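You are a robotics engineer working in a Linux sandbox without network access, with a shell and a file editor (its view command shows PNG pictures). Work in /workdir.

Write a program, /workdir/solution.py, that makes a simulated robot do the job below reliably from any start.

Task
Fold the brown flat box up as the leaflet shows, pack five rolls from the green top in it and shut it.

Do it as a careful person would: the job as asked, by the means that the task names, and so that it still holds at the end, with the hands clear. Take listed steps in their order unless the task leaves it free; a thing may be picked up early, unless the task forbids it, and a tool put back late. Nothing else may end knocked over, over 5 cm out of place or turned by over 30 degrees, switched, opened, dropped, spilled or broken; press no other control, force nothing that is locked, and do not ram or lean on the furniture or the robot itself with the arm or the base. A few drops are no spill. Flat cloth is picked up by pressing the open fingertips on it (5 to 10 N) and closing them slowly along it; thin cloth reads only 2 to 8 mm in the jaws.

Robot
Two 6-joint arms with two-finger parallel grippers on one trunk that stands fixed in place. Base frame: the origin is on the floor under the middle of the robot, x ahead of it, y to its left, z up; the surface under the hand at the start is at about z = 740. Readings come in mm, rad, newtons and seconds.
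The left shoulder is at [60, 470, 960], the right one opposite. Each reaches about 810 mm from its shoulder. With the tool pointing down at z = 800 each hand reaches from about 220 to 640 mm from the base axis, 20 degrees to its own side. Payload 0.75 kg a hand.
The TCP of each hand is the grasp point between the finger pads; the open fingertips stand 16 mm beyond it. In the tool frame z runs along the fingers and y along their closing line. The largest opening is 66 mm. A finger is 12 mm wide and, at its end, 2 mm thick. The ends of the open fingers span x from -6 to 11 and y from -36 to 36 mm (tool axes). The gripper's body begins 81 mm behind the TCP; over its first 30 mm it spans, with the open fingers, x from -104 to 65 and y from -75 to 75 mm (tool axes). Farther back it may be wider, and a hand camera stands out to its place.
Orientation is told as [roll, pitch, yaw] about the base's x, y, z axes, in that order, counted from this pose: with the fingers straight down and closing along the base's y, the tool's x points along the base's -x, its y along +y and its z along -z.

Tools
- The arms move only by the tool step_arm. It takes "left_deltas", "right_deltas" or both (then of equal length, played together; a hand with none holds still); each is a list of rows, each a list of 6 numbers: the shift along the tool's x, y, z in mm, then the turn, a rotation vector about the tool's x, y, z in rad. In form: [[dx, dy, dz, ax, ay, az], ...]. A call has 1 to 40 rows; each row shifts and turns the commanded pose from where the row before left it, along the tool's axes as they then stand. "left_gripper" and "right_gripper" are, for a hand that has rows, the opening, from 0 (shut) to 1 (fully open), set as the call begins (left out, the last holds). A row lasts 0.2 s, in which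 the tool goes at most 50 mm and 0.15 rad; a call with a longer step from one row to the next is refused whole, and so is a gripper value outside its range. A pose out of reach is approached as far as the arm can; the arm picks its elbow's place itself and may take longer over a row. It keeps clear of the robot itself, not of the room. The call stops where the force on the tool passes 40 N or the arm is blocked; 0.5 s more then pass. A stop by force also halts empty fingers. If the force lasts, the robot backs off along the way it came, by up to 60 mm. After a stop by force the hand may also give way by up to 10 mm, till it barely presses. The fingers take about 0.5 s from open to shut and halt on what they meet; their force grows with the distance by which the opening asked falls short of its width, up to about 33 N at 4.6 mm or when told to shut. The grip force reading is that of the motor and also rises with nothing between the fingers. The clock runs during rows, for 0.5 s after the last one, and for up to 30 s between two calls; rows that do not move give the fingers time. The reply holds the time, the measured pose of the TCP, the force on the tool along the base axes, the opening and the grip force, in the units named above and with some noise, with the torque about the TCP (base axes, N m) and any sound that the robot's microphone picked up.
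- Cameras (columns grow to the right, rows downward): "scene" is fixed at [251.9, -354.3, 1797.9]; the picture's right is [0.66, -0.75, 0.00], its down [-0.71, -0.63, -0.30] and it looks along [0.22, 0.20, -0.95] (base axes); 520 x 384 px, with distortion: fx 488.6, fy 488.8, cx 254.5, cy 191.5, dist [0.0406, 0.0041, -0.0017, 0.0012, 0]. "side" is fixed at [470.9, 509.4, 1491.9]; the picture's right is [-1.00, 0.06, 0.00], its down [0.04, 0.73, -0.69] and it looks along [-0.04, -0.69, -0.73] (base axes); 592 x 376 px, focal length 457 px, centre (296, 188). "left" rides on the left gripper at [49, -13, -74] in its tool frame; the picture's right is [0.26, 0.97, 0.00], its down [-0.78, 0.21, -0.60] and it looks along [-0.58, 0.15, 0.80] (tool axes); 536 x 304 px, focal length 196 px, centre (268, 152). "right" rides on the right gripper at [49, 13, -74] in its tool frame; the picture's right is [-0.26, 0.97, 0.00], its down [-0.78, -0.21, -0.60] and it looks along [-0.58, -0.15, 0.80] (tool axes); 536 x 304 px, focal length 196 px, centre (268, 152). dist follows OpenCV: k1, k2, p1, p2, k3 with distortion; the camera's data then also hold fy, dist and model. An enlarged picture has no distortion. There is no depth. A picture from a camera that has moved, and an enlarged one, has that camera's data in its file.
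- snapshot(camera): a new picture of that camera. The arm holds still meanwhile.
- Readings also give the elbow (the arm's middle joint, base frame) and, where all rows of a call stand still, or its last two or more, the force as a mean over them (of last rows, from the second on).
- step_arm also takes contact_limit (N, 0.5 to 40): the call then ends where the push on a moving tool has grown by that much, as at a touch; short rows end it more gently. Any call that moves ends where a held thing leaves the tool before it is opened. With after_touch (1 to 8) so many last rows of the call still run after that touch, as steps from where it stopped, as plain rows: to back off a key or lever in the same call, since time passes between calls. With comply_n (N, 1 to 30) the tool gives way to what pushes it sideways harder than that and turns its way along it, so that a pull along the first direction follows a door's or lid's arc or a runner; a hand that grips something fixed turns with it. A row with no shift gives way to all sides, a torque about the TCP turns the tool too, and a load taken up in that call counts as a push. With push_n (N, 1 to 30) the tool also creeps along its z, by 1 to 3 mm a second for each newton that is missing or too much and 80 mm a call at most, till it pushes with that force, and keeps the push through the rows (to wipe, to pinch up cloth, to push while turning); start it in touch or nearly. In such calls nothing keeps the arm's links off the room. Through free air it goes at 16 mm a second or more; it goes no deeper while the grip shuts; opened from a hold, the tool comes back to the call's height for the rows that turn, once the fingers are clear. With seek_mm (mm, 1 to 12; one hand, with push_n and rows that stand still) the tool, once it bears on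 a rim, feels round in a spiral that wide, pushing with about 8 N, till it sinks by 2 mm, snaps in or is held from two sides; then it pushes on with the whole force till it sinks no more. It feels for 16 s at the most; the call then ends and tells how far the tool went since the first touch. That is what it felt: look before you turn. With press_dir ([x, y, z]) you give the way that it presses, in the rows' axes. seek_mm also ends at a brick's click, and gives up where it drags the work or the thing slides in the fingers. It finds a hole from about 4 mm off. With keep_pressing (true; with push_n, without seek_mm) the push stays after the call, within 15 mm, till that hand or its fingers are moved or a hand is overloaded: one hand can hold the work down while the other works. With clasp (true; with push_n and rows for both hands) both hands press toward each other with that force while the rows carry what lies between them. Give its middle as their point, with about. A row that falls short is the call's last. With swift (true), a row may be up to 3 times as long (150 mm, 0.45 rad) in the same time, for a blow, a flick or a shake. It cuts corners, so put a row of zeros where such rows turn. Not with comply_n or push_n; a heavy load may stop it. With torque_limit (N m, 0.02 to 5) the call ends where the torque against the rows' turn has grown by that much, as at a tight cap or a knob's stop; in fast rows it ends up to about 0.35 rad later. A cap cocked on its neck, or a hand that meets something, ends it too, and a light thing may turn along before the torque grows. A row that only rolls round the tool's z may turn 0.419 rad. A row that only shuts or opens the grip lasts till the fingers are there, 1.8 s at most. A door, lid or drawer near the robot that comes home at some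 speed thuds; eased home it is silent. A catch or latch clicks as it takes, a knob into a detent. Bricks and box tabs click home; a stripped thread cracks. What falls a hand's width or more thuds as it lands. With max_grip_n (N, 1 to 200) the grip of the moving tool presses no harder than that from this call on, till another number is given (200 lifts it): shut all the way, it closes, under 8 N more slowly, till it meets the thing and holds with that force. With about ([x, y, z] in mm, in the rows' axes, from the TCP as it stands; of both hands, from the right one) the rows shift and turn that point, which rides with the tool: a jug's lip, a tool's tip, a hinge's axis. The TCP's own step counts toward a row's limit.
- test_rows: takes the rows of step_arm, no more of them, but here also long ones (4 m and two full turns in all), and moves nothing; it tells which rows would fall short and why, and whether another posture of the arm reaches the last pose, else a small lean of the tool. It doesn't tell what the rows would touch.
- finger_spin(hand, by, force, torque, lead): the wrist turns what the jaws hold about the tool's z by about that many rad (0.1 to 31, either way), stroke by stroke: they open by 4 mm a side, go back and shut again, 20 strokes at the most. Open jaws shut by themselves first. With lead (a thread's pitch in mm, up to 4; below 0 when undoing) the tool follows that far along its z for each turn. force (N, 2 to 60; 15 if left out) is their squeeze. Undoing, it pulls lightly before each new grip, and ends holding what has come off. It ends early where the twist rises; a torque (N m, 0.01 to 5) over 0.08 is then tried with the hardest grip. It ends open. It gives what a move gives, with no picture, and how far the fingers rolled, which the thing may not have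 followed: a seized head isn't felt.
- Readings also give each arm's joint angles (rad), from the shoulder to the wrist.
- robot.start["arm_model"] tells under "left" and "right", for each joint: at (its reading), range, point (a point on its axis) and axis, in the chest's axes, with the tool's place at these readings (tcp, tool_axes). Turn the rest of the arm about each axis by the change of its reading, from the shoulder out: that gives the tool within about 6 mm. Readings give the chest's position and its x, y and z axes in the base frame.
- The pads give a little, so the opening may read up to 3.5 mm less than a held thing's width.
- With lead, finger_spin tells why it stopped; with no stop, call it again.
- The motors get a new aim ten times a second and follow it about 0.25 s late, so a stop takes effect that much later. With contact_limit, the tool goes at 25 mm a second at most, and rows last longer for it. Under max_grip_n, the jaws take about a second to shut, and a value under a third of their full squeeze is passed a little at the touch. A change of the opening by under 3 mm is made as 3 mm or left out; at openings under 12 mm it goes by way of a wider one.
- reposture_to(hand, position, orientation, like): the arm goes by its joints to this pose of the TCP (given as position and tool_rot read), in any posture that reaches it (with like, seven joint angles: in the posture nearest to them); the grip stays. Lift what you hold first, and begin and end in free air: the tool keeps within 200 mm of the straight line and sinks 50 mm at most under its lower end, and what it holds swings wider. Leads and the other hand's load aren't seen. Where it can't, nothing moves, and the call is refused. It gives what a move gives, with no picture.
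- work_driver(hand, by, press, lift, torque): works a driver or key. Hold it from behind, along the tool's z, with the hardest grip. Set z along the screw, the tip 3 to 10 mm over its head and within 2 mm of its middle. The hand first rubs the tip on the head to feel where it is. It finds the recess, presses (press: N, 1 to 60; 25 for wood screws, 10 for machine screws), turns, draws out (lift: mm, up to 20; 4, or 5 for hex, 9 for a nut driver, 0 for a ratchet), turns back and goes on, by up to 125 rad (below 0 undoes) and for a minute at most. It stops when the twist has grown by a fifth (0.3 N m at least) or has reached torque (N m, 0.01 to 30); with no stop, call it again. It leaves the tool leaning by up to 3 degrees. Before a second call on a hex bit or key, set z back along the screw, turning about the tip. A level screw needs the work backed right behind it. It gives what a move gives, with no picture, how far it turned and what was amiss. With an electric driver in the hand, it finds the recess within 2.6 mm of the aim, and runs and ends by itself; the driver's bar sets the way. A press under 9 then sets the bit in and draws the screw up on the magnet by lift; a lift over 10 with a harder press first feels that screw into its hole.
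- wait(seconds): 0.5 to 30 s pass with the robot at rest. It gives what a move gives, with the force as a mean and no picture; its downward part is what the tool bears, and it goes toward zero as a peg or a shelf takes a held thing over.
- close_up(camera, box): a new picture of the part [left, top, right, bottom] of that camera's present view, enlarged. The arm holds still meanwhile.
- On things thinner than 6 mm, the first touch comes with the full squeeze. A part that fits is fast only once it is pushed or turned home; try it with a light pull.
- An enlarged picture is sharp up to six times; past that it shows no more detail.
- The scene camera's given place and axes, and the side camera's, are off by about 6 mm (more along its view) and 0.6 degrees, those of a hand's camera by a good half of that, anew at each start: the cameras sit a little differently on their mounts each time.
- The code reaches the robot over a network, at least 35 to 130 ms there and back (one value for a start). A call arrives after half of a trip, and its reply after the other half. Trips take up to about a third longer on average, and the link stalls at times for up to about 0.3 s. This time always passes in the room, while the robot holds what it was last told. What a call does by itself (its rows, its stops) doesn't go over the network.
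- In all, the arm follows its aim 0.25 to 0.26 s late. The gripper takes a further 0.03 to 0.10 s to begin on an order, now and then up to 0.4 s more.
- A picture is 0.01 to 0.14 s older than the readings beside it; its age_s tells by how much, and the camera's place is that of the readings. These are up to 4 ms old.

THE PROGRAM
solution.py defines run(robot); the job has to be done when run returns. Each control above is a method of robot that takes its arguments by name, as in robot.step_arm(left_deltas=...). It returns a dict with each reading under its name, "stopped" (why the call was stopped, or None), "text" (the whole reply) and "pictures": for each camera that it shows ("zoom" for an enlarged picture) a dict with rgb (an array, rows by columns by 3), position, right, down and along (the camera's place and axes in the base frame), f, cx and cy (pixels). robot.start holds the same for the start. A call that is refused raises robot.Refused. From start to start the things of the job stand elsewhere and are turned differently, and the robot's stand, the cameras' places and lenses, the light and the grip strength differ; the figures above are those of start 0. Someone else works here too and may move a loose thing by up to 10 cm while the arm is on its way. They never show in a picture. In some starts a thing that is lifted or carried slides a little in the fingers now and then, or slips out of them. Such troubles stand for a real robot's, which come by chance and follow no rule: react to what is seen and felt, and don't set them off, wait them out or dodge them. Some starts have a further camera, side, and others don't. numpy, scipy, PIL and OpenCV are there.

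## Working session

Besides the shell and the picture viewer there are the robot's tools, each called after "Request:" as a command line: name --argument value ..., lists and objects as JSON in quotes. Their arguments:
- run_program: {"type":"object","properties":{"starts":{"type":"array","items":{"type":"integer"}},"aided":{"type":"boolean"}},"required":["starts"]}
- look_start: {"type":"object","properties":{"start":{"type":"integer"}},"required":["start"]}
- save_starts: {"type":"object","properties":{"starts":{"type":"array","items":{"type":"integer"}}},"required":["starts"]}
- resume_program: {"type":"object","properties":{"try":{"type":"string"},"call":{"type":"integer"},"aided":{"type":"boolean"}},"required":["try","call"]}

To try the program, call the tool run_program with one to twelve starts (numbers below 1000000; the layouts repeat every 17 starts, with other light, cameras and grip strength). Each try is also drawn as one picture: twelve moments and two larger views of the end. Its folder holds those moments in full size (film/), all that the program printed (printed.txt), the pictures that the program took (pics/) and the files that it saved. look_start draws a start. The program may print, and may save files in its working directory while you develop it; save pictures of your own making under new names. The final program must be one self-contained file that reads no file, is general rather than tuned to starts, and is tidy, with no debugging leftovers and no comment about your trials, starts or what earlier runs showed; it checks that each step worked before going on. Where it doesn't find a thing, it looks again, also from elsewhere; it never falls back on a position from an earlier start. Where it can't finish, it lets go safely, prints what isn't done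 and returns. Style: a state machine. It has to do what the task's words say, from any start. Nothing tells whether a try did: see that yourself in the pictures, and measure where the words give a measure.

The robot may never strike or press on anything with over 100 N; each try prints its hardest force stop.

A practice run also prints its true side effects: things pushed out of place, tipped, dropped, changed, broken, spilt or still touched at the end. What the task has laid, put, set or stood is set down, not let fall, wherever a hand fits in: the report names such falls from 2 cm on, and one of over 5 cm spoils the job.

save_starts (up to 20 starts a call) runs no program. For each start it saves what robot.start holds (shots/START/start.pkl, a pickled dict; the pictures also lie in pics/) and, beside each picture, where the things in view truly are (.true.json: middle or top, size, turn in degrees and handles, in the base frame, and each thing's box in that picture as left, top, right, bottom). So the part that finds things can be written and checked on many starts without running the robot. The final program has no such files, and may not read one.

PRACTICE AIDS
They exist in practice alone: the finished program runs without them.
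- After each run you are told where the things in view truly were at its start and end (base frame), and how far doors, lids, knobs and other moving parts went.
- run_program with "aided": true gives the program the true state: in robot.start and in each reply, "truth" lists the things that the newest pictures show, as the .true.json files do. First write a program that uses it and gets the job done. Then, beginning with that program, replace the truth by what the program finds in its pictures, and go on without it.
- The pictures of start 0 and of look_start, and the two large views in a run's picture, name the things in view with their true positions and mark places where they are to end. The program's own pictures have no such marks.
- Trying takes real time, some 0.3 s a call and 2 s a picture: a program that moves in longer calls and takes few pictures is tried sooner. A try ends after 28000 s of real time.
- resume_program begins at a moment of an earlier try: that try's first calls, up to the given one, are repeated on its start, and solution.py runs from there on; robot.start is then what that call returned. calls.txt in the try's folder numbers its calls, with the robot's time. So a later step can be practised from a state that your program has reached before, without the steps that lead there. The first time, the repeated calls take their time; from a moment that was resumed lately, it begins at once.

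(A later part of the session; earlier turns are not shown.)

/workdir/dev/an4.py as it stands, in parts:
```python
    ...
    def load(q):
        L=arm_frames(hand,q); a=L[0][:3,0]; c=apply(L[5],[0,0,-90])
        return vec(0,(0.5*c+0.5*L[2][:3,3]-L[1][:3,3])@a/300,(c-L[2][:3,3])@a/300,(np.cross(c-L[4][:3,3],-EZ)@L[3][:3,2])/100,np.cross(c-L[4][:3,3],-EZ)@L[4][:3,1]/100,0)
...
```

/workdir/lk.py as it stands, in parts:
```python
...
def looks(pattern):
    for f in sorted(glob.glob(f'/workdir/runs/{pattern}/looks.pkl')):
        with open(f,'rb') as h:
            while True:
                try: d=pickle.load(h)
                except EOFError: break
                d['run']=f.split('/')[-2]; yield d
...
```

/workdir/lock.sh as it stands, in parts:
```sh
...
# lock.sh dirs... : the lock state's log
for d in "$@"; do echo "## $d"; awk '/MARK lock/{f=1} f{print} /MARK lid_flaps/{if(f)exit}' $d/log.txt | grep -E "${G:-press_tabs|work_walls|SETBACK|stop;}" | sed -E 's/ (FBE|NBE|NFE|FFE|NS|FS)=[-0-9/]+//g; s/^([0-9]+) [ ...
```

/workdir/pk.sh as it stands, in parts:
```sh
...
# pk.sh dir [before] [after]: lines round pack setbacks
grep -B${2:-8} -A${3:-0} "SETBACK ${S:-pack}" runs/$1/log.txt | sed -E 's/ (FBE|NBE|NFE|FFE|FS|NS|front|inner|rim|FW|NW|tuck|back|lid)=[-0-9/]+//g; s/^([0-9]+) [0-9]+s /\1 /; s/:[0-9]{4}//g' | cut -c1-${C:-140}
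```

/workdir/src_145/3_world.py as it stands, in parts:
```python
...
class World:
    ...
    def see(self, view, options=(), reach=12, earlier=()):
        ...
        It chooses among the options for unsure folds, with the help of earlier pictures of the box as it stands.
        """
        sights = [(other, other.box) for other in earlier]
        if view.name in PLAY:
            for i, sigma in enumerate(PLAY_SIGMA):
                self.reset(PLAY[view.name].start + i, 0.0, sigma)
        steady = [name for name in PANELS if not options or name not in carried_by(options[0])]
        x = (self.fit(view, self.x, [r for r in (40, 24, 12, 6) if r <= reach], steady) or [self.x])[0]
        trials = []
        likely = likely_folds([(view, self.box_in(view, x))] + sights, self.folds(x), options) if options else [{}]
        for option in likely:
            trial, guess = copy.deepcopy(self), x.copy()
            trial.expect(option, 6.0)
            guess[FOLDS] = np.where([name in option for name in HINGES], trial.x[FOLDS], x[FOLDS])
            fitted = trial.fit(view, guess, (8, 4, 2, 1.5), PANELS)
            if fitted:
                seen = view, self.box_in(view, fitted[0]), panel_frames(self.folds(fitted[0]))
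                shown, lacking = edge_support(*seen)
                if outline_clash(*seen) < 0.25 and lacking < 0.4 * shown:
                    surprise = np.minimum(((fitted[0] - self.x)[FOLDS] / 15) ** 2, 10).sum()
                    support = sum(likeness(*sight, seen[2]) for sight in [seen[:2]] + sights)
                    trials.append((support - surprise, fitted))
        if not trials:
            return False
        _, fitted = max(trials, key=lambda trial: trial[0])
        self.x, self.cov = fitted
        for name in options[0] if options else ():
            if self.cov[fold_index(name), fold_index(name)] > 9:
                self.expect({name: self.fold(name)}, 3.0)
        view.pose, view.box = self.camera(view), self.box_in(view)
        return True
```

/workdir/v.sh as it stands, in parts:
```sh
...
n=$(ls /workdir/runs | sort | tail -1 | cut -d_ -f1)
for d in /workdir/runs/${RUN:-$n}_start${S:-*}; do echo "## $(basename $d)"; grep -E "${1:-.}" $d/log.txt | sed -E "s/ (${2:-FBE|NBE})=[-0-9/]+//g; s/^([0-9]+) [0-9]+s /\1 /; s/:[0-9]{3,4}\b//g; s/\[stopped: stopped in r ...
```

```bash
cd /workdir; python3 - <<'E'
import pickle
f=open('runs/145_start313/looks.pkl','rb'); L=[]
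while True:
    try: L.append(pickle.load(f))
    except EOFError: break
for l in L[-9:]: print(l['n'],l['where'],[tuple(round(v) for v in r[:3]) for r in l['truth'].get('rolls',[])])
E
for s in 310 312 314 315; do echo "## $s"; grep -B5 "^   stop; .*force" -A1 runs/145_start$s/log.txt | sed -E "s/ (FBE|NBE|NFE|FFE|front|inner|rim)=[-0-9/]+//g; s/stopped in row ([0-9]+).*forces before/row \1 before/; s/\[stopped.*//; s/^([0-9]+) [0-9]+s /\1 /" | cut -c1-135; done
```

```text
765 rolls_in_box:1365 [(372, 215, 750), (439, 216, 750), (444, -22, 753), (321, 251, 750), (539, 266, 750)]
780 rolls_in_box:1365 [(352, -26, 753), (439, 216, 750), (444, -22, 753), (321, 251, 750), (539, 266, 750)]
796 rolls_in_box:1365 [(352, -26, 753), (445, 57, 753), (444, -22, 753), (321, 251, 750), (539, 266, 750)]
811 rolls_in_box:1365 [(352, -26, 753), (445, 57, 753), (444, -23, 753), (348, 55, 753), (539, 266, 750)]
827 rolls_in_box:1365 [(352, -26, 753), (445, 57, 753), (444, -23, 753), (348, 55, 753), (399, 15, 753)]
829 look_at_lid:1979 [(352, -26, 753), (445, 57, 753), (444, -23, 753), (348, 55, 753), (399, 15, 753)]
831 shut:2016 [(352, -26, 753), (445, 57, 753), (444, -23, 753), (348, 55, 753), (399, 15, 753)]
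864 check:2044 [(353, -25, 753), (446, 59, 753), (445, -21, 753), (348, 56, 753), (400, 17, 753)]
873 check:2044 [(353, -25, 753), (446, 59, 753), (445, -21, 753), (348, 56, 753), (400, 17, 753)]
## 310
103 land:1088 R1 tip -132,-1,28 miss -1,-1,-1 w66 g0 F7,-1,-2 | NS=1 box 429 -244 27 
104 land:1088 R1 tip -132,1,29 miss -1,1,-1 w66 g0 F-1,-1,-9 | NS=1 box 429 -244 27 
105 land:1089 R2 tip -135,1,5 miss -3,1,-0 w66 g0 F-1,0,5 | NS=1 box 429 -244 27 
106 land:1089 R1 tip -133,1,3 miss -2,1,-1 w66 g0 F-6,-2,6 | NS=1 box 429 -244 27 
107 land:1089 R1 tip -130,1,5 miss 1,1,-0 w66 g0 F0,1,-8 | NS=1 box 429 -244 27 
   stop; row 9 before ([1.0, -1.1, -0.5], [-0.2, 0.6, -7.5]) after [0.7, -0.3, 1.1] [1.7, 1.7, 8.6]
108 draw_in:1083 R9 tip -131,-1,3 miss -8,-1,1 w66 g1 F2,1,9 | NS=1 box 429 -244 27 
--
127 land:1094 R1 tip -131,-0,2 miss 1,-0,2 w66 g0 F-5,-0,23 | NS=1 box 429 -243 27 
128 fold:1104 R1 tip -130,-0,2 miss 2,-0,2 w60 g6 F-1,-1,23 | NS=1 box 428 -244 27 
129 fold:1134 R13 tip -127,-0,11 miss -3,-0,2 w59 g6 F-18,-1,25 | NS=22 box 428 -243 27 
130 fold:1134 R9 tip -122,0,19 miss -2,0,3 w57 g8 F-18,-2,24 | NS=40 box 429 -243 27 
131 fold:1134 R6 tip -114,0,24 miss -1,0,3 w55 g6 F-20,-2,28 | NS=58 box 430 -243 27 
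   stop; row 1 before ([-0.7, -0.6, -0.3], [-17.3, -10.7, 27.9]) after [-0.3, -0.2, -0.2] [1.8, 1.2, 4.4]
132 fold:1143 R1 tip -115,0,23 miss -0,0,2 w51 g0 F2,0,4 | NS=26 box 435 -241 27 
--
221 land:1089 R1 tip 131,-45,5 miss -0,-0,-1 w66 g0 F2,0,-6 | FS=8 box 424 -253 2 
222 land:1092 R4 tip 131,-45,1 miss 0,0,2 w66 g0 F8,2,25 | FS=8 box 424 -253 2 
223 fold:1104 R1 tip 129,-45,1 miss -2,0,1 w61 g6 F-9,-3,26 | FS=8 box 424 -253 2 
224 fold:1134 R13 tip 123,-46,11 miss -1,-1,2 w59 g6 F15,3,14 | FS=29 NS=74 box 422 -252 1 
225 fold:1134 R6 tip 116,-47,18 miss -3,-2,2 w54 g5 F9,3,13 | FS=46 NS=74 box 418 -250 -1 
   stop; row 6 before ([-1.2, 0.6, 0.1], [9.4, 2.9, 12.6]) after [0.1, -0.2, 1.1] [-1.4, -2.4, 3.6]
226 fold:1134 R6 tip 111,-47,22 miss -2,-2,1 w50 g1 F-1,-2,4 | FS=56 NS=73 box 416 -248 -2 
--
312 land:1092 R3 tip -1,157,2 miss -1,2,3 w64 g0 F11,13,12 | FS=75 NS=73 box 398 -261 2 
313 land:1094 R1 tip -1,157,2 miss -1,2,3 w64 g0 F9,10,16 | FS=75 NS=73 box 398 -261 2 
314 fold:1104 R1 tip -1,157,2 miss -1,2,3 w64 g8 F0,1,13 | FS=75 NS=73 box 398 -261 2 
315 fold:1134 R11 tip -3,153,12 miss -3,1,2 w63 g9 F2,6,13 | FS=75 NS=73 box 400 -263 3 
316 fold:1134 R9 tip -4,146,19 miss -4,-0,2 w61 g6 F3,11,15 | FS=75 NS=73 box 402 -266 4 
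   stop; row 6 before ([-0.4, 0.1, -0.7], [2.7, 11.0, 14.9]) after [-0.8, -0.9, 0.2] [-3.7, -3.2, 5.0]
317 fold:1134 R6 tip -4,139,24 miss -4,-0,1 w58 g0 F-4,-3,5 | FS=75 NS=73 box 403 -267 4 
--
464 let_side_go:1563 R1 tip 108,-27,29 miss 2,-2,-1 w30 g0 F-12,-7,2 | FS=88 NS=88 box 402 -83 -1 
465 let_side_go:1564 R3 tip 108,-24,81 miss 1,1,1 w30 g0 F-0,-0,-6 | FS=88 NS=88 box 402 -83 -1 
466 SEE right roll_lip_over:1595 ok clash 0.01 0.4s box 394 -85 -0.8 err [-8.5 -1.8  0.2]
467 lead:1607 L6 tip -55,70,44 miss 2,4,-4 w38 g1 F-4,11,6 | FS=89 NS=89 box 387 -78 1 
468 lead:1607 L3 tip -55,68,40 miss 2,2,2 w36 g1 F-7,14,10 | FS=90 NS=90 box 387 -81 1 
   stop; row 3 before ([-6.4, 13.6, 9.9], [3.3, 2.7, -5.3]) after [-2.4, 2.6, 2.9] [1.0, 0.4, -0.3]
469 lead:1607 L3 tip -56,66,34 miss 1,-1,3 w32 g1 F-2,3,3 | FS=90 NS=90 box 387 -85 1 
--
521 land:1092 R4 tip -118,-224,2 miss 3,3,2 w62 g0 F2,-1,23 | NS=90 box 429 -109 -1 
522 fold:1104 R1 tip -118,-223,2 miss 3,4,2 w59 g6 F-2,-4,22 | NS=90 box 428 -109 -1 
523 fold:1134 R14 tip -116,-224,11 miss -4,3,2 w57 g8 F-15,-5,24 | NS=90 NW=24 box 428 -109 -1 
524 fold:1134 R9 tip -108,-224,17 miss -1,3,2 w54 g9 F-16,-2,25 | NS=90 NW=44 box 430 -108 0 
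525 fold:1134 R6 tip -100,-224,22 miss 0,3,2 w50 g8 F-19,-2,30 | FS=90 NS=90 NW=64 box 430 -107 0 
   stop; row 1 before ([2.0, 0.6, -0.4], [-19.0, -1.5, 29.5]) after [-0.4, -0.6, 0.6] [2.1, 1.5, 3.7]
526 fold:1143 R1 tip -100,-224,21 miss 0,3,1 w46 g0 F2,2,4 | NS=90 NW=30 box 433 -106 1 
--
634 land:1092 R4 tip 114,-245,2 miss 1,0,1 w66 g0 F-1,1,23 | FS=90 FW=26 NW=92 tuck=1 box 424 -108 -1 
635 fold:1104 R1 tip 114,-245,2 miss 0,0,1 w61 g8 F-4,-1,26 | FS=90 FW=27 NW=92 tuck=1 box 426 -108 -1 
636 fold:1134 R8 tip 107,-245,9 miss -0,-0,2 w58 g6 F16,3,13 | FS=90 FW=45 NW=92 tuck=1 box 425 -107 -2 
637 fold:1134 R6 tip 100,-246,14 miss -2,-1,2 w50 g5 F9,2,9 | FS=90 FW=67 NS=90 NW=92 tuck=1 box 424 -107 -2 
638 fold:1134 R6 tip 95,-246,15 miss -2,-1,0 w40 g0 F9,-1,15 | FS=90 FW=80 NS=90 NW=92 tuck=1 box 423 -105 -3 
   stop; row 5 before ([0.0, -0.9, -0.2], [9.3, -1.0, 14.6]) after [0.5, -0.7, 0.2] [-3.6, -0.2, 4.0]
639 fold:1134 R5 tip 91,-246,17 miss -0,-1,1 w38 g0 F-4,-0,4 | FS=90 FW=92 NS=90 NW=92 tuck=1 box 423 -105 -3 
641 fold:1134 R1 tip 91,-246,16 miss -0,-1,0 w38 g0 F9,1,21 | FS=90 FW=93 NS=90 NW=92 tuck=1 box 423 -105 -3 
642 fold:1134 R3 tip 87,-246,13 miss 1,-1,3 w30 g1 F9,0,22 | FS=90 FW=105 NS=90 NW=92 tuck=1 box 422 -105 -3 
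   stop; row 3 before ([-0.1, 0.1, -1.0], [8.8, -0.1, 21.8]) after [-0.4, 1.1, -0.2] [-2.1, -2.5, 5.2]
643 fold:1134 R3 tip 82,-246,8 miss -0,-1,2 w14 g0 F-2,-3,5 | FS=90 FW=126 NS=90 NW=92 tuck=1 box 422 -105 -3 
--
689 land:1094 R1 tip 0,-307,1 miss 0,-0,1 w62 g1 F5,2,24 | FS=90 FW=91 NS=90 NW=92 tuck=1 box 420 -107 -2 
690 fold:1104 R1 tip 0,-305,1 miss 0,2,1 w57 g5 F7,4,27 | FS=90 FW=91 NS=90 NW=92 tuck=1 box 420 -107 -2 
691 fold:1134 R13 tip 0,-303,10 miss 0,-3,2 w56 g8 F-7,-10,22 | FS=90 FW=91 NS=90 NW=92 tuck=23 box 420 -107 -3 
692 fold:1134 R9 tip -0,-294,16 miss -0,-0,1 w54 g6 F-5,-14,25 | FS=90 FW=91 NS=90 NW=92 tuck=40 box 427 -103 -4 
693 fold:1134 R6 tip -1,-287,21 miss -1,1,1 w50 g8 F-4,-17,32 | FS=90 FW=91 NS=90 NW=92 tuck=59 box 428 -101 -4 
   stop; row 1 before ([0.9, -0.1, -0.5], [-4.5, -16.4, 31.9]) after [-0.6, 0.2, 0.0] [1.0, 1.3, 4.4]
694 fold:1143 R1 tip -1,-287,20 miss -1,-0,1 w44 g0 F1,1,4 | FS=90 FW=91 NS=90 NW=92 tuck=28 box 428 -96 -4 
## 312
76 fold:1104 R1 tip -130,-3,1 miss 2,-3,2 w61 g8 F-2,-5,25 |  box 449 -174 -9 
77 fold:1134 R13 tip -127,-1,11 miss -2,-1,2 w60 g6 F-12,-13,22 | NS=21 box 451 -173 -9 
78 fold:1134 R9 tip -120,-0,17 miss -1,-0,1 w58 g9 F-15,-9,24 | NS=38 box 454 -170 -8 
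79 fold:1134 R6 tip -113,-1,23 miss -0,-1,1 w56 g7 F-19,-9,29 | NS=54 box 456 -169 -7 
80 fold:1143 R1 tip -112,0,24 miss 0,0,2 w53 g0 F-11,-9,15 | NS=52 box 459 -169 -7 
   stop; row 2 before ([3.3, -1.5, -1.5], [-12.7, -7.3, 14.9]) after [-0.3, -0.2, 0.0] [2.3, 0.5, 4.7]
81 fold:1147 R3 tip -113,2,26 miss 5,2,10 w60 g0 F2,1,5 | NS=24 box 466 -170 -8 
--
105 land:1092 R4 tip -127,-1,3 miss -1,-1,2 w66 g1 F2,2,27 | NS=24 box 437 -171 -7 
106 fold:1104 R1 tip -124,-1,3 miss 2,-1,2 w60 g7 F1,-3,26 | NS=24 box 437 -170 -7 
107 fold:1134 R12 tip -121,-0,10 miss -3,-0,2 w57 g6 F-14,-9,23 | NS=44 box 439 -170 -7 
108 fold:1134 R6 tip -112,-0,17 miss -0,-0,2 w53 g9 F-18,-7,24 | NS=62 box 443 -167 -6 
109 fold:1134 R6 tip -104,-0,21 miss 2,-0,2 w47 g11 F-17,-6,26 | NS=82 box 445 -168 -6 
   stop; row 1 before ([-0.6, -0.4, 0.4], [-17.4, -3.5, 25.7]) after [-0.4, -0.1, 0.9] [3.5, 0.6, 4.2]
110 fold:1143 R1 tip -103,-1,20 miss 1,-1,1 w44 g0 F3,1,4 | NS=88 box 445 -168 -6 
--
165 land:1089 R1 tip 132,-44,5 miss 0,1,0 w66 g0 F-1,0,-7 |  box 423 -253 -1 
166 land:1092 R4 tip 135,-45,0 miss 3,0,1 w66 g0 F8,3,20 |  box 423 -253 -1 
167 fold:1104 R1 tip 131,-44,-0 miss -0,1,0 w57 g8 F-4,1,22 |  box 424 -253 0 
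168 fold:1134 R12 tip 125,-47,9 miss -1,-2,0 w56 g8 F15,3,12 | FS=19 box 420 -253 -1 
169 fold:1134 R9 tip 116,-46,16 miss -5,-1,0 w52 g6 F9,0,13 | FS=34 NS=75 box 416 -246 -4 
   stop; row 6 before ([-1.2, -0.5, 0.5], [9.2, 0.4, 13.1]) after [0.5, -0.1, 0.8] [-2.0, -1.7, 1.8]
170 fold:1134 R6 tip 110,-45,19 miss -5,-0,-2 w48 g0 F-2,-2,2 | FS=18 NS=75 box 414 -246 -4 
--
188 land:1092 R4 tip 130,-45,1 miss 1,0,1 w66 g0 F-9,-2,24 | FS=18 box 410 -252 -1 
189 fold:1104 R1 tip 130,-44,1 miss 1,1,1 w59 g9 F-11,-3,24 | FS=18 NS=75 box 413 -252 -1 
190 fold:1134 R11 tip 121,-47,9 miss -3,-2,1 w57 g7 F14,4,13 | FS=37 NS=75 box 407 -253 -2 
191 fold:1134 R6 tip 112,-47,16 miss -6,-2,1 w52 g5 F10,1,12 | FS=55 NS=75 box 403 -248 -4 
192 fold:1134 R6 tip 108,-47,20 miss -4,-2,-0 w50 g7 F5,-1,31 | FS=71 NS=75 box 403 -248 -4 
   stop; row 2 before ([0.4, -0.1, -0.1], [5.3, -1.3, 30.9]) after [0.3, 0.2, 0.2] [1.7, 0.4, 0.1]
193 fold:1143 R2 tip 106,-45,22 miss -3,0,2 w48 g0 F2,0,0 | FS=64 NS=75 box 396 -245 -4 
--
210 land:1092 R4 tip 124,-45,2 miss 3,0,1 w66 g0 F-0,1,22 | FS=33 NS=74 box 396 -244 -4 
211 fold:1104 R1 tip 123,-44,2 miss 2,1,1 w59 g6 F-3,-0,23 | FS=34 NS=74 box 398 -245 -4 
212 fold:1134 R7 tip 116,-46,9 miss -0,-1,1 w52 g5 F10,3,9 | FS=52 NS=74 box 394 -244 -5 
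213 fold:1134 R6 tip 108,-48,13 miss -2,-3,0 w44 g0 F11,-0,12 | FS=67 NS=74 box 387 -241 -6 
214 fold:1134 R6 tip 103,-48,16 miss -2,-3,-0 w40 g4 F6,-4,26 | FS=82 NS=74 box 383 -241 -6 
   stop; row 4 before ([0.5, -0.3, 1.6], [5.4, -3.9, 25.9]) after [0.2, 0.1, -0.2] [-1.6, -2.5, 4.2]
215 fold:1134 R4 tip 99,-48,14 miss -0,-3,1 w31 g0 F-1,-3,4 | FS=98 NS=74 box 383 -241 -6 
--
305 land:1094 R1 tip -1,156,2 miss -1,1,3 w65 g0 F11,10,17 | FS=79 NS=75 box 423 -274 2 
306 fold:1104 R1 tip -1,155,2 miss -1,1,3 w65 g8 F8,7,16 | FS=79 NS=75 box 423 -275 2 
307 fold:1134 R11 tip -3,150,11 miss -3,-0,1 w64 g6 F8,14,13 | FS=79 NS=75 box 425 -279 4 
308 fold:1134 R9 tip -5,140,18 miss -5,-4,1 w61 g8 F8,12,15 | FS=79 NS=75 box 429 -284 6 
309 fold:1134 R6 tip -5,134,23 miss -5,-4,0 w57 g5 F1,10,29 | FS=79 NS=75 box 430 -288 6 
   stop; row 1 before ([0.4, -0.4, 0.0], [0.5, 10.1, 28.8]) after [0.8, 0.3, -0.4] [-3.5, -1.6, -0.1]
310 fold:1143 R1 tip -3,131,24 miss -3,-3,1 w54 g0 F-4,-1,-0 | FS=79 NS=75 box 431 -291 6 
--
435 let_side_go:1563 R1 tip 105,-25,30 miss -1,0,-0 w30 g0 F-3,-2,3 | FS=91 NS=89 box 399 -80 -1 
436 let_side_go:1564 R3 tip 107,-23,82 miss 0,2,2 w30 g0 F-0,1,-6 | FS=91 NS=89 box 399 -80 -1 
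437 SEE right roll_lip_over:1595 ok clash 0.01 0.4s box 397 -82 -0.6 err [-1.7 -2.   0.4] FS=88/91
438 lead:1607 L6 tip -52,69,43 miss 5,3,-5 w38 g1 F1,1,1 | FS=89 NS=89 box 384 -75 1 
439 lead:1607 L3 tip -53,68,41 miss 4,2,3 w36 g0 F-7,15,8 | FS=90 NS=90 box 383 -76 1 
   stop; row 3 before ([-6.7, 15.0, 7.8], [1.4, 1.6, -6.0]) after [-1.5, 2.3, 2.7] [1.1, 0.0, -0.4]
440 lead:1607 L3 tip -53,66,36 miss 4,-1,5 w33 g1 F-2,2,3 | FS=90 NS=90 box 384 -81 1 
442 lead:1607 L1 tip -54,66,35 miss 3,-1,4 w33 g2 F-1,5,11 | FS=90 NS=90 box 384 -81 1 
443 lead:1607 L3 tip -58,70,24 miss -1,1,-3 w27 g2 F-4,12,8 | FS=90 NS=90 box 382 -77 1 
   stop; row 2 before ([-4.1, 11.7, 8.5], [0.5, -0.3, -0.5]) after [-0.8, 2.7, 0.4] [0.3, 0.4, 0.7]
444 lead:1607 L2 tip -58,71,24 miss -1,-2,1 w20 g31 F-1,3,0 | FS=90 NS=90 box 383 -79 1 
--
505 land:1092 R4 tip -121,-226,0 miss 0,1,1 w61 g0 F-1,1,27 | NS=90 box 419 -114 -1 
506 fold:1104 R1 tip -119,-226,1 miss 2,1,1 w57 g9 F4,2,23 | NS=90 box 418 -114 -1 
507 fold:1134 R13 tip -116,-226,10 miss -3,1,1 w55 g9 F-14,-5,22 | NS=90 NW=24 box 419 -114 -1 
508 fold:1134 R9 tip -109,-226,16 miss -1,1,1 w53 g6 F-17,-5,27 | NS=90 NW=43 box 420 -112 0 
509 fold:1134 R6 tip -102,-225,21 miss 0,2,1 w49 g8 F-18,-4,27 | FS=90 NS=90 NW=62 box 420 -111 0 
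   stop; row 1 before ([2.4, -0.2, -0.7], [-17.8, -3.5, 27.2]) after [1.5, -0.3, 2.5] [0.2, 0.2, 2.9]
510 fold:1143 R1 tip -102,-224,20 miss 1,3,1 w44 g0 F0,0,3 | NS=90 NW=29 box 426 -110 1 
--
530 fold:1134 R6 tip -102,-225,14 miss -4,2,1 w49 g11 F-18,-0,28 | FS=90 NS=90 NW=73 box 423 -114 1 
531 fold:1134 R6 tip -91,-226,14 miss -0,1,-1 w36 g0 F-10,-1,20 | FS=90 NS=90 NW=98 box 425 -113 2 
532 fold:1134 R4 tip -88,-226,12 miss -3,1,-0 w27 g0 F-17,-1,23 | FS=90 NS=90 NW=115 box 425 -113 2 
533 fold:1134 R3 tip -83,-226,7 miss -3,1,-0 w13 g0 F-18,-2,23 | FS=90 NS=90 NW=138 box 425 -113 2 
534 fold:1134 R3 tip -81,-226,5 miss -3,1,1 w8 g6 F-18,-2,24 | FS=90 NS=90 NW=154 box 425 -113 2 
   stop; row 1 before ([0.6, -1.1, 0.5], [-18.2, -2.0, 24.2]) after [0.5, -0.3, -0.2] [-0.4, -1.1, 1.4]
535 fold:1143 R1 tip -82,-226,6 miss -0,1,1 w8 g7 F-0,-1,1 | FS=90 NS=90 NW=153 box 425 -113 2 
--
599 land:1089 R1 tip 119,-246,5 miss 1,-1,-0 w66 g0 F16,2,-6 | FS=90 FW=12 NW=95 tuck=1 box 421 -121 1 
600 land:1092 R4 tip 116,-244,0 miss -1,1,-0 w66 g0 F4,2,23 | FS=90 FW=12 NW=95 tuck=1 box 421 -121 1 
601 fold:1104 R1 tip 115,-244,-0 miss -3,1,-0 w62 g8 F-0,0,25 | FS=90 FW=12 NW=95 tuck=1 box 421 -121 1 
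602 fold:1134 R14 tip 106,-246,9 miss -2,-1,0 w59 g8 F16,2,13 | FS=90 FW=35 NW=95 tuck=1 box 418 -122 1 
603 fold:1134 R6 tip 98,-247,16 miss -4,-2,1 w54 g6 F13,0,12 | FS=90 FW=58 NW=95 tuck=1 box 421 -119 -1 
   stop; row 6 before ([0.4, 0.5, -0.3], [12.9, 0.8, 11.7]) after [-0.2, 0.7, 0.8] [-3.9, 0.9, 3.7]
604 fold:1134 R6 tip 89,-246,18 miss -6,-1,-1 w45 g1 F-4,1,4 | FS=90 FW=61 NW=95 tuck=1 box 416 -115 -3 
--
699 fold:1134 R6 tip 1,-288,13 miss 1,-3,1 w51 g5 F-7,-14,25 | FS=89 FW=91 NS=89 NW=94 tuck=67 box 410 -96 -7 
700 fold:1134 R6 tip 1,-276,16 miss 1,3,2 w43 g9 F-5,-8,29 | FS=89 FW=91 NS=89 NW=94 tuck=92 box 411 -94 -7 
701 fold:1134 R5 tip 1,-268,15 miss 1,5,0 w33 g0 F-3,-9,27 | FS=89 FW=91 NS=89 NW=94 tuck=113 box 411 -93 -7 
702 fold:1134 R3 tip -0,-264,9 miss -0,4,0 w19 g0 F-3,-9,26 | FS=89 FW=91 NS=89 NW=94 tuck=134 box 410 -94 -7 
703 fold:1143 R1 tip -0,-264,10 miss -0,1,1 w19 g0 F-4,-10,20 | FS=89 FW=91 NS=89 NW=94 tuck=134 box 410 -94 -7 
   stop; row 2 before ([-1.2, -0.2, 0.3], [-4.8, -9.7, 20.3]) after [-0.2, -0.2, 0.2] [-5.6, -4.6, 3.2]
704 fold:1147 R2 tip 0,-269,17 miss 0,2,2 w33 g2 F-5,-5,3 | back=-1 FS=89 FW=91 lid=-3 NS=89 NW=94 tuck=116 box 409 -94 -7 UP 745 2 
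## 314
97 land:1089 R2 tip -133,-1,4 miss -1,-1,-1 w66 g0 F1,0,5 |  box 422 -247 2 
98 land:1089 R1 tip -132,-1,4 miss -1,-1,-1 w66 g0 F5,4,-7 |  box 422 -247 2 
99 land:1089 R1 tip -130,1,6 miss 2,1,1 w66 g0 F-0,-2,-7 |  box 422 -247 2 
100 land:1092 R4 tip -130,1,1 miss 2,1,2 w66 g0 F-2,-5,20 |  box 422 -247 2 
101 land:1094 R1 tip -130,1,1 miss 2,1,2 w66 g0 F-1,-5,21 |  box 422 -247 2 
   stop; row 1 before ([3.7, -1.5, -0.7], [-0.8, -5.2, 20.7]) after [-1.2, 1.0, -1.6] [0.1, -0.9, 1.6]
102 fold:1104 R1 tip -130,2,1 miss 2,2,2 w62 g3 F0,-1,2 |  box 420 -247 2 
--
120 land:1092 R4 tip -130,2,1 miss 1,2,2 w66 g0 F-6,-7,21 |  box 421 -248 2 
121 fold:1104 R1 tip -129,2,1 miss 3,2,2 w61 g8 F1,-2,22 |  box 420 -247 2 
122 fold:1134 R13 tip -127,2,11 miss -3,2,2 w60 g9 F-15,-6,24 | NS=21 box 420 -247 2 
123 fold:1134 R9 tip -120,2,18 miss -1,2,2 w58 g9 F-17,-4,28 | NS=39 box 423 -245 3 
124 fold:1134 R6 tip -113,2,24 miss -1,2,2 w56 g6 F-18,-3,28 | NS=57 box 424 -245 3 
   stop; row 1 before ([-1.0, 0.0, 0.1], [-17.5, -4.0, 28.5]) after [0.1, 0.5, 0.5] [2.2, 1.3, 3.5]
125 fold:1143 R1 tip -114,1,22 miss -0,1,1 w51 g0 F2,1,4 | NS=25 box 429 -245 3 
--
142 land:1092 R4 tip -125,1,3 miss -0,1,2 w66 g0 F2,-1,22 | NS=25 box 429 -246 3 
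143 fold:1104 R1 tip -125,1,3 miss 1,1,2 w61 g7 F2,-0,23 | NS=25 box 428 -246 3 
144 fold:1134 R8 tip -121,1,11 miss -3,1,2 w58 g6 F-16,-6,27 | NS=46 box 428 -246 3 
145 fold:1134 R6 tip -114,1,17 miss -2,1,2 w54 g5 F-17,-4,26 | NS=65 box 430 -245 4 
146 fold:1134 R6 tip -104,1,20 miss 1,1,1 w44 g3 F-13,-2,21 | NS=93 box 431 -244 4 
   stop; row 1 before ([-0.1, -0.3, 0.7], [-12.9, -2.8, 20.7]) after [-0.3, 0.5, 0.0] [-3.0, -2.2, 1.8]
147 fold:1143 R1 tip -103,1,20 miss 2,1,1 w43 g1 F-3,-2,2 | NS=94 box 431 -244 4 
--
218 land:1092 R4 tip 132,-44,1 miss 1,1,1 w66 g0 F4,1,25 | FS=8 box 419 -258 2 
219 fold:1104 R1 tip 131,-43,1 miss 0,2,1 w60 g6 F0,-0,25 | FS=8 box 421 -258 2 
220 fold:1134 R12 tip 123,-45,10 miss -2,-0,2 w58 g6 F16,4,13 | FS=28 box 417 -257 0 
221 fold:1134 R9 tip 116,-45,18 miss -4,0,2 w56 g6 F11,3,16 | FS=46 NS=73 box 416 -255 -1 
222 fold:1134 R6 tip 110,-44,21 miss -4,1,-0 w53 g7 F9,-1,27 | FS=62 NS=73 box 416 -255 -1 
   stop; row 2 before ([-0.1, 0.0, 0.3], [9.0, -0.6, 27.1]) after [-0.4, 0.3, -0.1] [2.2, 0.6, -0.9]
223 fold:1143 R2 tip 108,-44,23 miss -2,1,2 w49 g0 F2,1,-1 | FS=29 NS=73 box 409 -254 -1 
--
239 land:1089 R1 tip 124,-45,5 miss -1,-0,-1 w66 g0 F14,5,-7 | FS=28 NS=73 box 408 -255 -1 
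240 land:1092 R4 tip 125,-45,3 miss 0,0,1 w66 g0 F-6,-1,22 | FS=28 NS=73 box 408 -255 -1 
241 fold:1104 R1 tip 123,-45,2 miss -1,0,1 w60 g6 F-1,0,26 | FS=28 NS=73 box 409 -255 -1 
242 fold:1134 R8 tip 116,-45,10 miss -1,-0,2 w56 g8 F14,3,13 | FS=48 NS=73 box 406 -253 -2 
243 fold:1134 R6 tip 108,-46,16 miss -2,-1,1 w50 g6 F9,-1,19 | FS=70 NS=73 box 405 -252 -3 
   stop; row 6 before ([0.7, -0.4, -0.6], [8.7, -1.3, 19.2]) after [0.1, 0.2, 0.4] [-2.6, -2.1, 1.8]
244 fold:1134 R6 tip 101,-47,18 miss -3,-2,-1 w42 g1 F-3,-2,2 | FS=79 NS=73 box 394 -250 -4 
--
312 land:1092 R3 tip -1,158,1 miss -1,3,2 w64 g0 F8,12,12 | FS=74 NS=73 box 387 -259 -4 
313 land:1094 R1 tip -1,158,1 miss -1,3,2 w64 g0 F8,10,17 | FS=74 NS=73 box 387 -259 -4 
314 fold:1104 R1 tip -1,157,1 miss -1,3,2 w64 g9 F-0,-1,16 | FS=74 NS=73 box 387 -259 -4 
315 fold:1134 R11 tip -2,153,11 miss -2,1,2 w63 g10 F7,12,13 | FS=74 NS=73 box 388 -261 -3 
316 fold:1134 R9 tip -2,145,18 miss -2,-2,1 w61 g7 F6,11,13 | FS=74 NS=73 box 391 -265 -2 
   stop; row 6 before ([0.0, 0.4, -0.3], [6.6, 10.3, 13.4]) after [0.8, -0.6, -0.1] [-0.4, -0.5, 3.7]
317 fold:1134 R6 tip -3,138,21 miss -3,-2,-2 w55 g0 F-0,-1,4 | FS=74 NS=73 box 391 -265 -2 
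--
335 land:1094 R1 tip 1,156,2 miss 1,3,2 w66 g0 F7,5,21 | FS=74 NS=73 box 387 -268 -4 
336 fold:1104 R1 tip 1,156,2 miss 1,3,2 w66 g8 F4,1,21 | FS=74 NS=73 box 387 -268 -4 
337 fold:1134 R11 tip -0,152,11 miss -0,2,2 w64 g8 F7,12,14 | FS=74 NS=73 box 388 -270 -4 
338 fold:1134 R6 tip -1,144,18 miss -1,-1,1 w61 g7 F5,11,13 | FS=74 NS=73 box 391 -273 -2 
339 fold:1134 R6 tip -1,136,23 miss -1,-2,0 w58 g6 F3,9,26 | FS=74 NS=73 box 393 -276 -1 
   stop; row 1 before ([-0.4, 0.2, 0.2], [3.2, 8.9, 25.5]) after [-0.1, 0.3, -0.2] [-0.9, -1.7, -0.1]
340 fold:1143 R1 tip -0,134,22 miss -0,-3,0 w53 g0 F-1,-2,-0 | FS=74 NS=73 box 393 -281 -1 
--
464 let_side_go:1563 R1 tip 107,-27,30 miss 2,-2,0 w30 g0 F-8,-5,-0 | FS=88 NS=92 box 401 -84 -1 
465 let_side_go:1564 R3 tip 108,-25,81 miss 2,-0,1 w30 g0 F-1,1,-6 | FS=88 NS=92 box 401 -84 -1 
466 SEE right roll_lip_over:1595 ok clash 0.01 0.4s box 400 -86 -1.3 err [-0.9 -1.9 -0.3]
467 lead:1607 L6 tip -54,70,43 miss 3,4,-4 w38 g1 F4,-1,-3 | FS=89 NS=89 box 386 -79 1 
468 lead:1607 L3 tip -55,67,41 miss 2,1,3 w36 g1 F-8,15,8 | FS=90 NS=90 box 385 -81 1 
   stop; row 3 before ([-7.2, 15.0, 8.5], [0.6, 1.1, -5.3]) after [2.7, -5.4, 2.4] [-8.5, -4.8, -0.9]
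469 lead:1607 L3 tip -55,66,34 miss 2,-1,3 w33 g1 F3,-5,2 | FS=90 NS=90 box 385 -85 1 
--
694 land:1092 R4 tip 1,-306,1 miss 1,1,2 w62 g0 F4,2,23 | FS=89 FW=93 NW=90 tuck=1 box 425 -86 -3 
695 fold:1104 R1 tip 1,-308,1 miss 1,-0,1 w58 g6 F1,0,24 | FS=89 FW=93 NS=89 NW=90 tuck=1 box 425 -89 -3 
696 fold:1134 R12 tip 1,-304,10 miss 1,-2,1 w56 g9 F-10,-11,21 | FS=89 FW=93 NS=89 NW=90 tuck=24 box 427 -88 -3 
697 fold:1134 R9 tip 1,-295,16 miss 1,1,1 w54 g7 F-5,-13,22 | FS=89 FW=93 NS=89 NW=90 tuck=41 box 436 -84 -5 
698 fold:1134 R6 tip 1,-288,21 miss 1,3,1 w50 g6 F-4,-15,28 | FS=89 FW=92 NS=89 NW=90 tuck=60 box 439 -82 -5 
   stop; row 1 before ([0.5, -0.5, 0.3], [-5.0, -14.3, 28.0]) after [1.0, 0.2, 0.9] [-1.3, 0.0, 1.8]
699 fold:1143 R1 tip 1,-286,21 miss 1,2,1 w47 g0 F-1,-0,2 | FS=89 FW=92 NS=89 NW=90 tuck=28 box 439 -76 -5 
## 315
124 land:1094 R1 tip -129,0,2 miss -7,0,3 w64 g3 F-11,-12,26 |  box 435 -235 -16 
125 fold:1104 R1 tip -129,1,2 miss -6,1,3 w62 g5 F-11,-11,25 |  box 434 -234 -16 
126 fold:1134 R12 tip -126,2,12 miss -3,2,3 w60 g6 F-12,-9,17 | NS=21 box 435 -234 -16 
127 fold:1134 R9 tip -120,2,19 miss -2,2,2 w58 g7 F-13,-8,19 | NS=38 box 437 -233 -16 
128 fold:1134 R6 tip -114,2,24 miss -2,2,2 w55 g7 F-15,-6,22 | NS=55 box 438 -233 -16 
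   stop; row 1 before ([1.7, -0.6, -0.2], [-16.4, -1.3, 21.8]) after [2.1, -0.7, 1.6] [0.4, 0.8, 2.1]
129 fold:1143 R1 tip -114,1,23 miss 1,1,1 w51 g0 F0,1,2 | NS=25 box 444 -236 -16 
--
225 land:1089 R1 tip 132,-45,4 miss 1,0,-1 w66 g0 F10,4,-7 | FS=7 box 411 -256 1 
226 land:1092 R4 tip 133,-45,1 miss 1,0,2 w66 g0 F5,4,22 | FS=7 box 411 -256 1 
227 fold:1104 R1 tip 131,-45,1 miss -0,0,2 w60 g6 F-8,-1,23 | FS=7 box 412 -256 1 
228 fold:1134 R12 tip 126,-46,11 miss 1,-1,2 w58 g10 F15,4,12 | FS=28 box 410 -255 0 
229 fold:1134 R9 tip 118,-46,18 miss -2,-1,2 w54 g5 F12,1,11 | FS=44 NS=75 box 407 -251 -2 
   stop; row 6 before ([-0.2, 0.6, -0.3], [11.6, 1.5, 11.0]) after [-0.2, -0.2, 0.0] [-1.6, 0.0, -0.4]
230 fold:1134 R6 tip 110,-44,21 miss -4,1,-0 w51 g11 F-2,0,-0 | FS=52 NS=75 box 401 -249 -2 
--
481 let_side_go:1563 R1 tip 107,-24,31 miss 1,1,1 w30 g0 F-4,-2,0 | FS=89 NS=89 box 395 -76 -1 
482 let_side_go:1564 R3 tip 109,-23,87 miss 3,2,7 w30 g0 F-1,0,-6 | FS=89 NS=89 box 395 -76 -1 
483 SEE right roll_lip_over:1595 ok clash 0.01 0.5s box 399 -79 -1.3 err [ 4.1 -3.2 -0.3]
484 lead:1607 L6 tip -55,68,44 miss 2,3,-4 w38 g2 F-2,5,3 | FS=89 NS=89 box 380 -73 1 
485 lead:1607 L3 tip -54,67,40 miss 3,1,3 w35 g2 F-8,14,10 | FS=90 NS=90 box 380 -75 1 
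   stop; row 3 before ([-7.5, 13.8, 10.0], [0.6, 0.9, -4.9]) after [-0.9, 1.5, 1.4] [2.1, 2.5, -0.3]
486 lead:1607 L3 tip -54,67,36 miss 3,-0,5 w32 g3 F-1,1,1 | FS=90 NS=90 box 380 -76 1 
488 lead:1607 L1 tip -54,67,33 miss 3,0,2 w32 g3 F2,1,12 | FS=90 NS=90 box 380 -76 1 
   stop; row 2 before ([2.2, 1.3, 12.2], [2.3, 1.2, -0.7]) after [0.5, -1.1, 1.7] [1.8, 1.4, -0.1]
489 lead:1607 L3 tip -59,70,24 miss -2,1,-3 w30 g2 F1,-1,2 | FS=90 NS=90 box 378 -74 1 
--
552 land:1092 R4 tip -121,-228,1 miss 0,-1,2 w62 g0 F-2,-1,26 | NS=90 box 415 -110 0 
553 fold:1104 R1 tip -121,-228,1 miss 0,-1,1 w60 g5 F0,0,28 | NS=90 box 414 -110 0 
554 fold:1134 R12 tip -117,-227,10 miss -2,-0,1 w55 g5 F-15,-9,25 | NS=90 NW=22 box 414 -110 0 
555 fold:1134 R9 tip -111,-227,17 miss -2,0,1 w53 g5 F-19,-6,30 | NS=90 NW=41 box 415 -109 0 
556 fold:1134 R6 tip -105,-226,22 miss -2,1,1 w48 g7 F-17,-8,25 | NS=90 NW=61 box 415 -108 0 
   stop; row 1 before ([1.3, -0.1, 0.5], [-17.1, -7.5, 24.6]) after [2.4, 0.4, 1.4] [0.4, 1.0, 4.1]
557 fold:1143 R1 tip -105,-225,21 miss 2,2,0 w46 g0 F0,1,4 | NS=90 NW=28 box 417 -107 0 
--
575 land:1094 R1 tip -113,-227,2 miss -0,0,1 w66 g0 F-2,-3,32 | NS=90 NW=28 box 416 -108 0 
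576 fold:1104 R1 tip -110,-227,2 miss 2,0,1 w60 g8 F-2,-5,26 | NS=90 NW=28 box 416 -108 0 
577 fold:1134 R9 tip -107,-227,9 miss -4,0,2 w55 g8 F-15,-7,25 | NS=90 NW=50 box 416 -107 0 
578 fold:1134 R6 tip -103,-227,15 miss -6,-0,2 w47 g10 F-19,-6,27 | NS=90 NW=72 box 416 -107 0 
579 fold:1134 R6 tip -88,-227,17 miss 2,0,2 w38 g6 F-9,-5,25 | NS=90 NW=102 box 416 -107 0 
   stop; row 4 before ([1.5, 0.1, 0.2], [-9.5, -4.6, 24.8]) after [1.5, 0.1, 0.2] [-5.2, -1.4, 5.6]
580 fold:1134 R4 tip -88,-227,14 miss -3,0,2 w28 g0 F-5,-1,6 | NS=90 NW=116 box 416 -107 0 
--
740 fold:1134 R6 tip -0,-285,13 miss -0,-1,2 w52 g8 F-8,-15,27 | FW=91 NW=93 tuck=66 box 414 -83 -10 
741 fold:1134 R6 tip -1,-275,15 miss -1,4,1 w40 g0 F-5,-9,23 | FW=91 NW=93 tuck=88 box 415 -78 -10 
742 fold:1134 R5 tip -1,-270,15 miss -1,3,1 w34 g0 F-5,-12,25 | FS=90 FW=91 NW=93 tuck=105 box 415 -78 -10 
743 fold:1134 R3 tip -1,-265,10 miss -1,4,1 w19 g0 F-6,-11,23 | FS=90 FW=91 NW=93 tuck=125 box 415 -78 -10 
744 fold:1143 R1 tip -1,-265,11 miss -1,1,1 w20 g0 F-8,-12,19 | FS=90 FW=91 NW=93 tuck=124 box 415 -78 -10 
   stop; row 2 before ([0.8, 0.6, 0.0], [-9.3, -10.2, 18.7]) after [0.5, -0.4, -0.8] [-4.2, -3.4, 1.6]
745 fold:1147 R2 tip 0,-269,18 miss 0,3,3 w30 g2 F-4,-4,2 | FS=90 FW=91 NW=93 tuck=112 box 415 -79 -10 UP 743 1 
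```

```bash
cd /workdir; sed -i 's/trials = \[\]/fits = []/; s/trials.append/fits.append/; s/if not trials:/if not fits:/; s/max(trials, key=lambda trial: trial\[0\])/max(fits, key=lambda entry: entry[0])/; s/trial, guess = copy/supposed, guess = copy/; s/trial\.expect/supposed.expect/; s/trial\.x\[FOLDS\]/supposed.x[FOLDS]/; s/trial\.fit/supposed.fit/' src/3_world.py; ./build.py final; awk 'length>120{print FILENAME": "FNR": "length}' solution.py; grep -nE "trial|truth|open\(|pickle|TODO|debug" solution.py; python3 -c "import solution; print('ok')"; tail -34 solution.py; cp solution.py solution_146.py; md5sum solution.py
```

```text
ok
    "shut": Step("shutting the lid", "shut", [LID_OPTIONS, options_for("tuck")]),
    "check": Step("pressing the lid home", "shut", [LID_OPTIONS, options_for("tuck")]),
}
TRIES = 6
TROUBLES = Setback, ArithmeticError, ValueError, cv2.error


def work_through(job, state):
    """Goes from state to state until the job is done or a step has failed too often; gives the last state."""
    setbacks, failed = collections.Counter(), None
    while state != "done" and max(setbacks.values(), default=0) < TRIES:
        try:
            if failed:
                job.recover(STEPS[failed].unsure)
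            failed = None
            state = getattr(job, state)()
        except (*TROUBLES, job.robot.Refused) as trouble:
            failed = failed or state
            print(f"Setback in {STEPS[failed].words}: {trouble}")
            setbacks[failed] += 1
            state = STEPS[failed].retry
    return state


def run(robot):
    job = Job(robot)
    state = work_through(job, "survey")
    if state == "done":
        print("The box is folded, packed with five rolls and shut.")
        return
    for retreat in (job.let_go, job.park):
        with contextlib.suppress(*TROUBLES, robot.Refused):
            retreat()
    print("Not done:", ", ".join(step.words for step in list(STEPS.values())[list(STEPS).index(state):]))
3c19d6ea91560188f97dc6742afbbe20  solution.py
```

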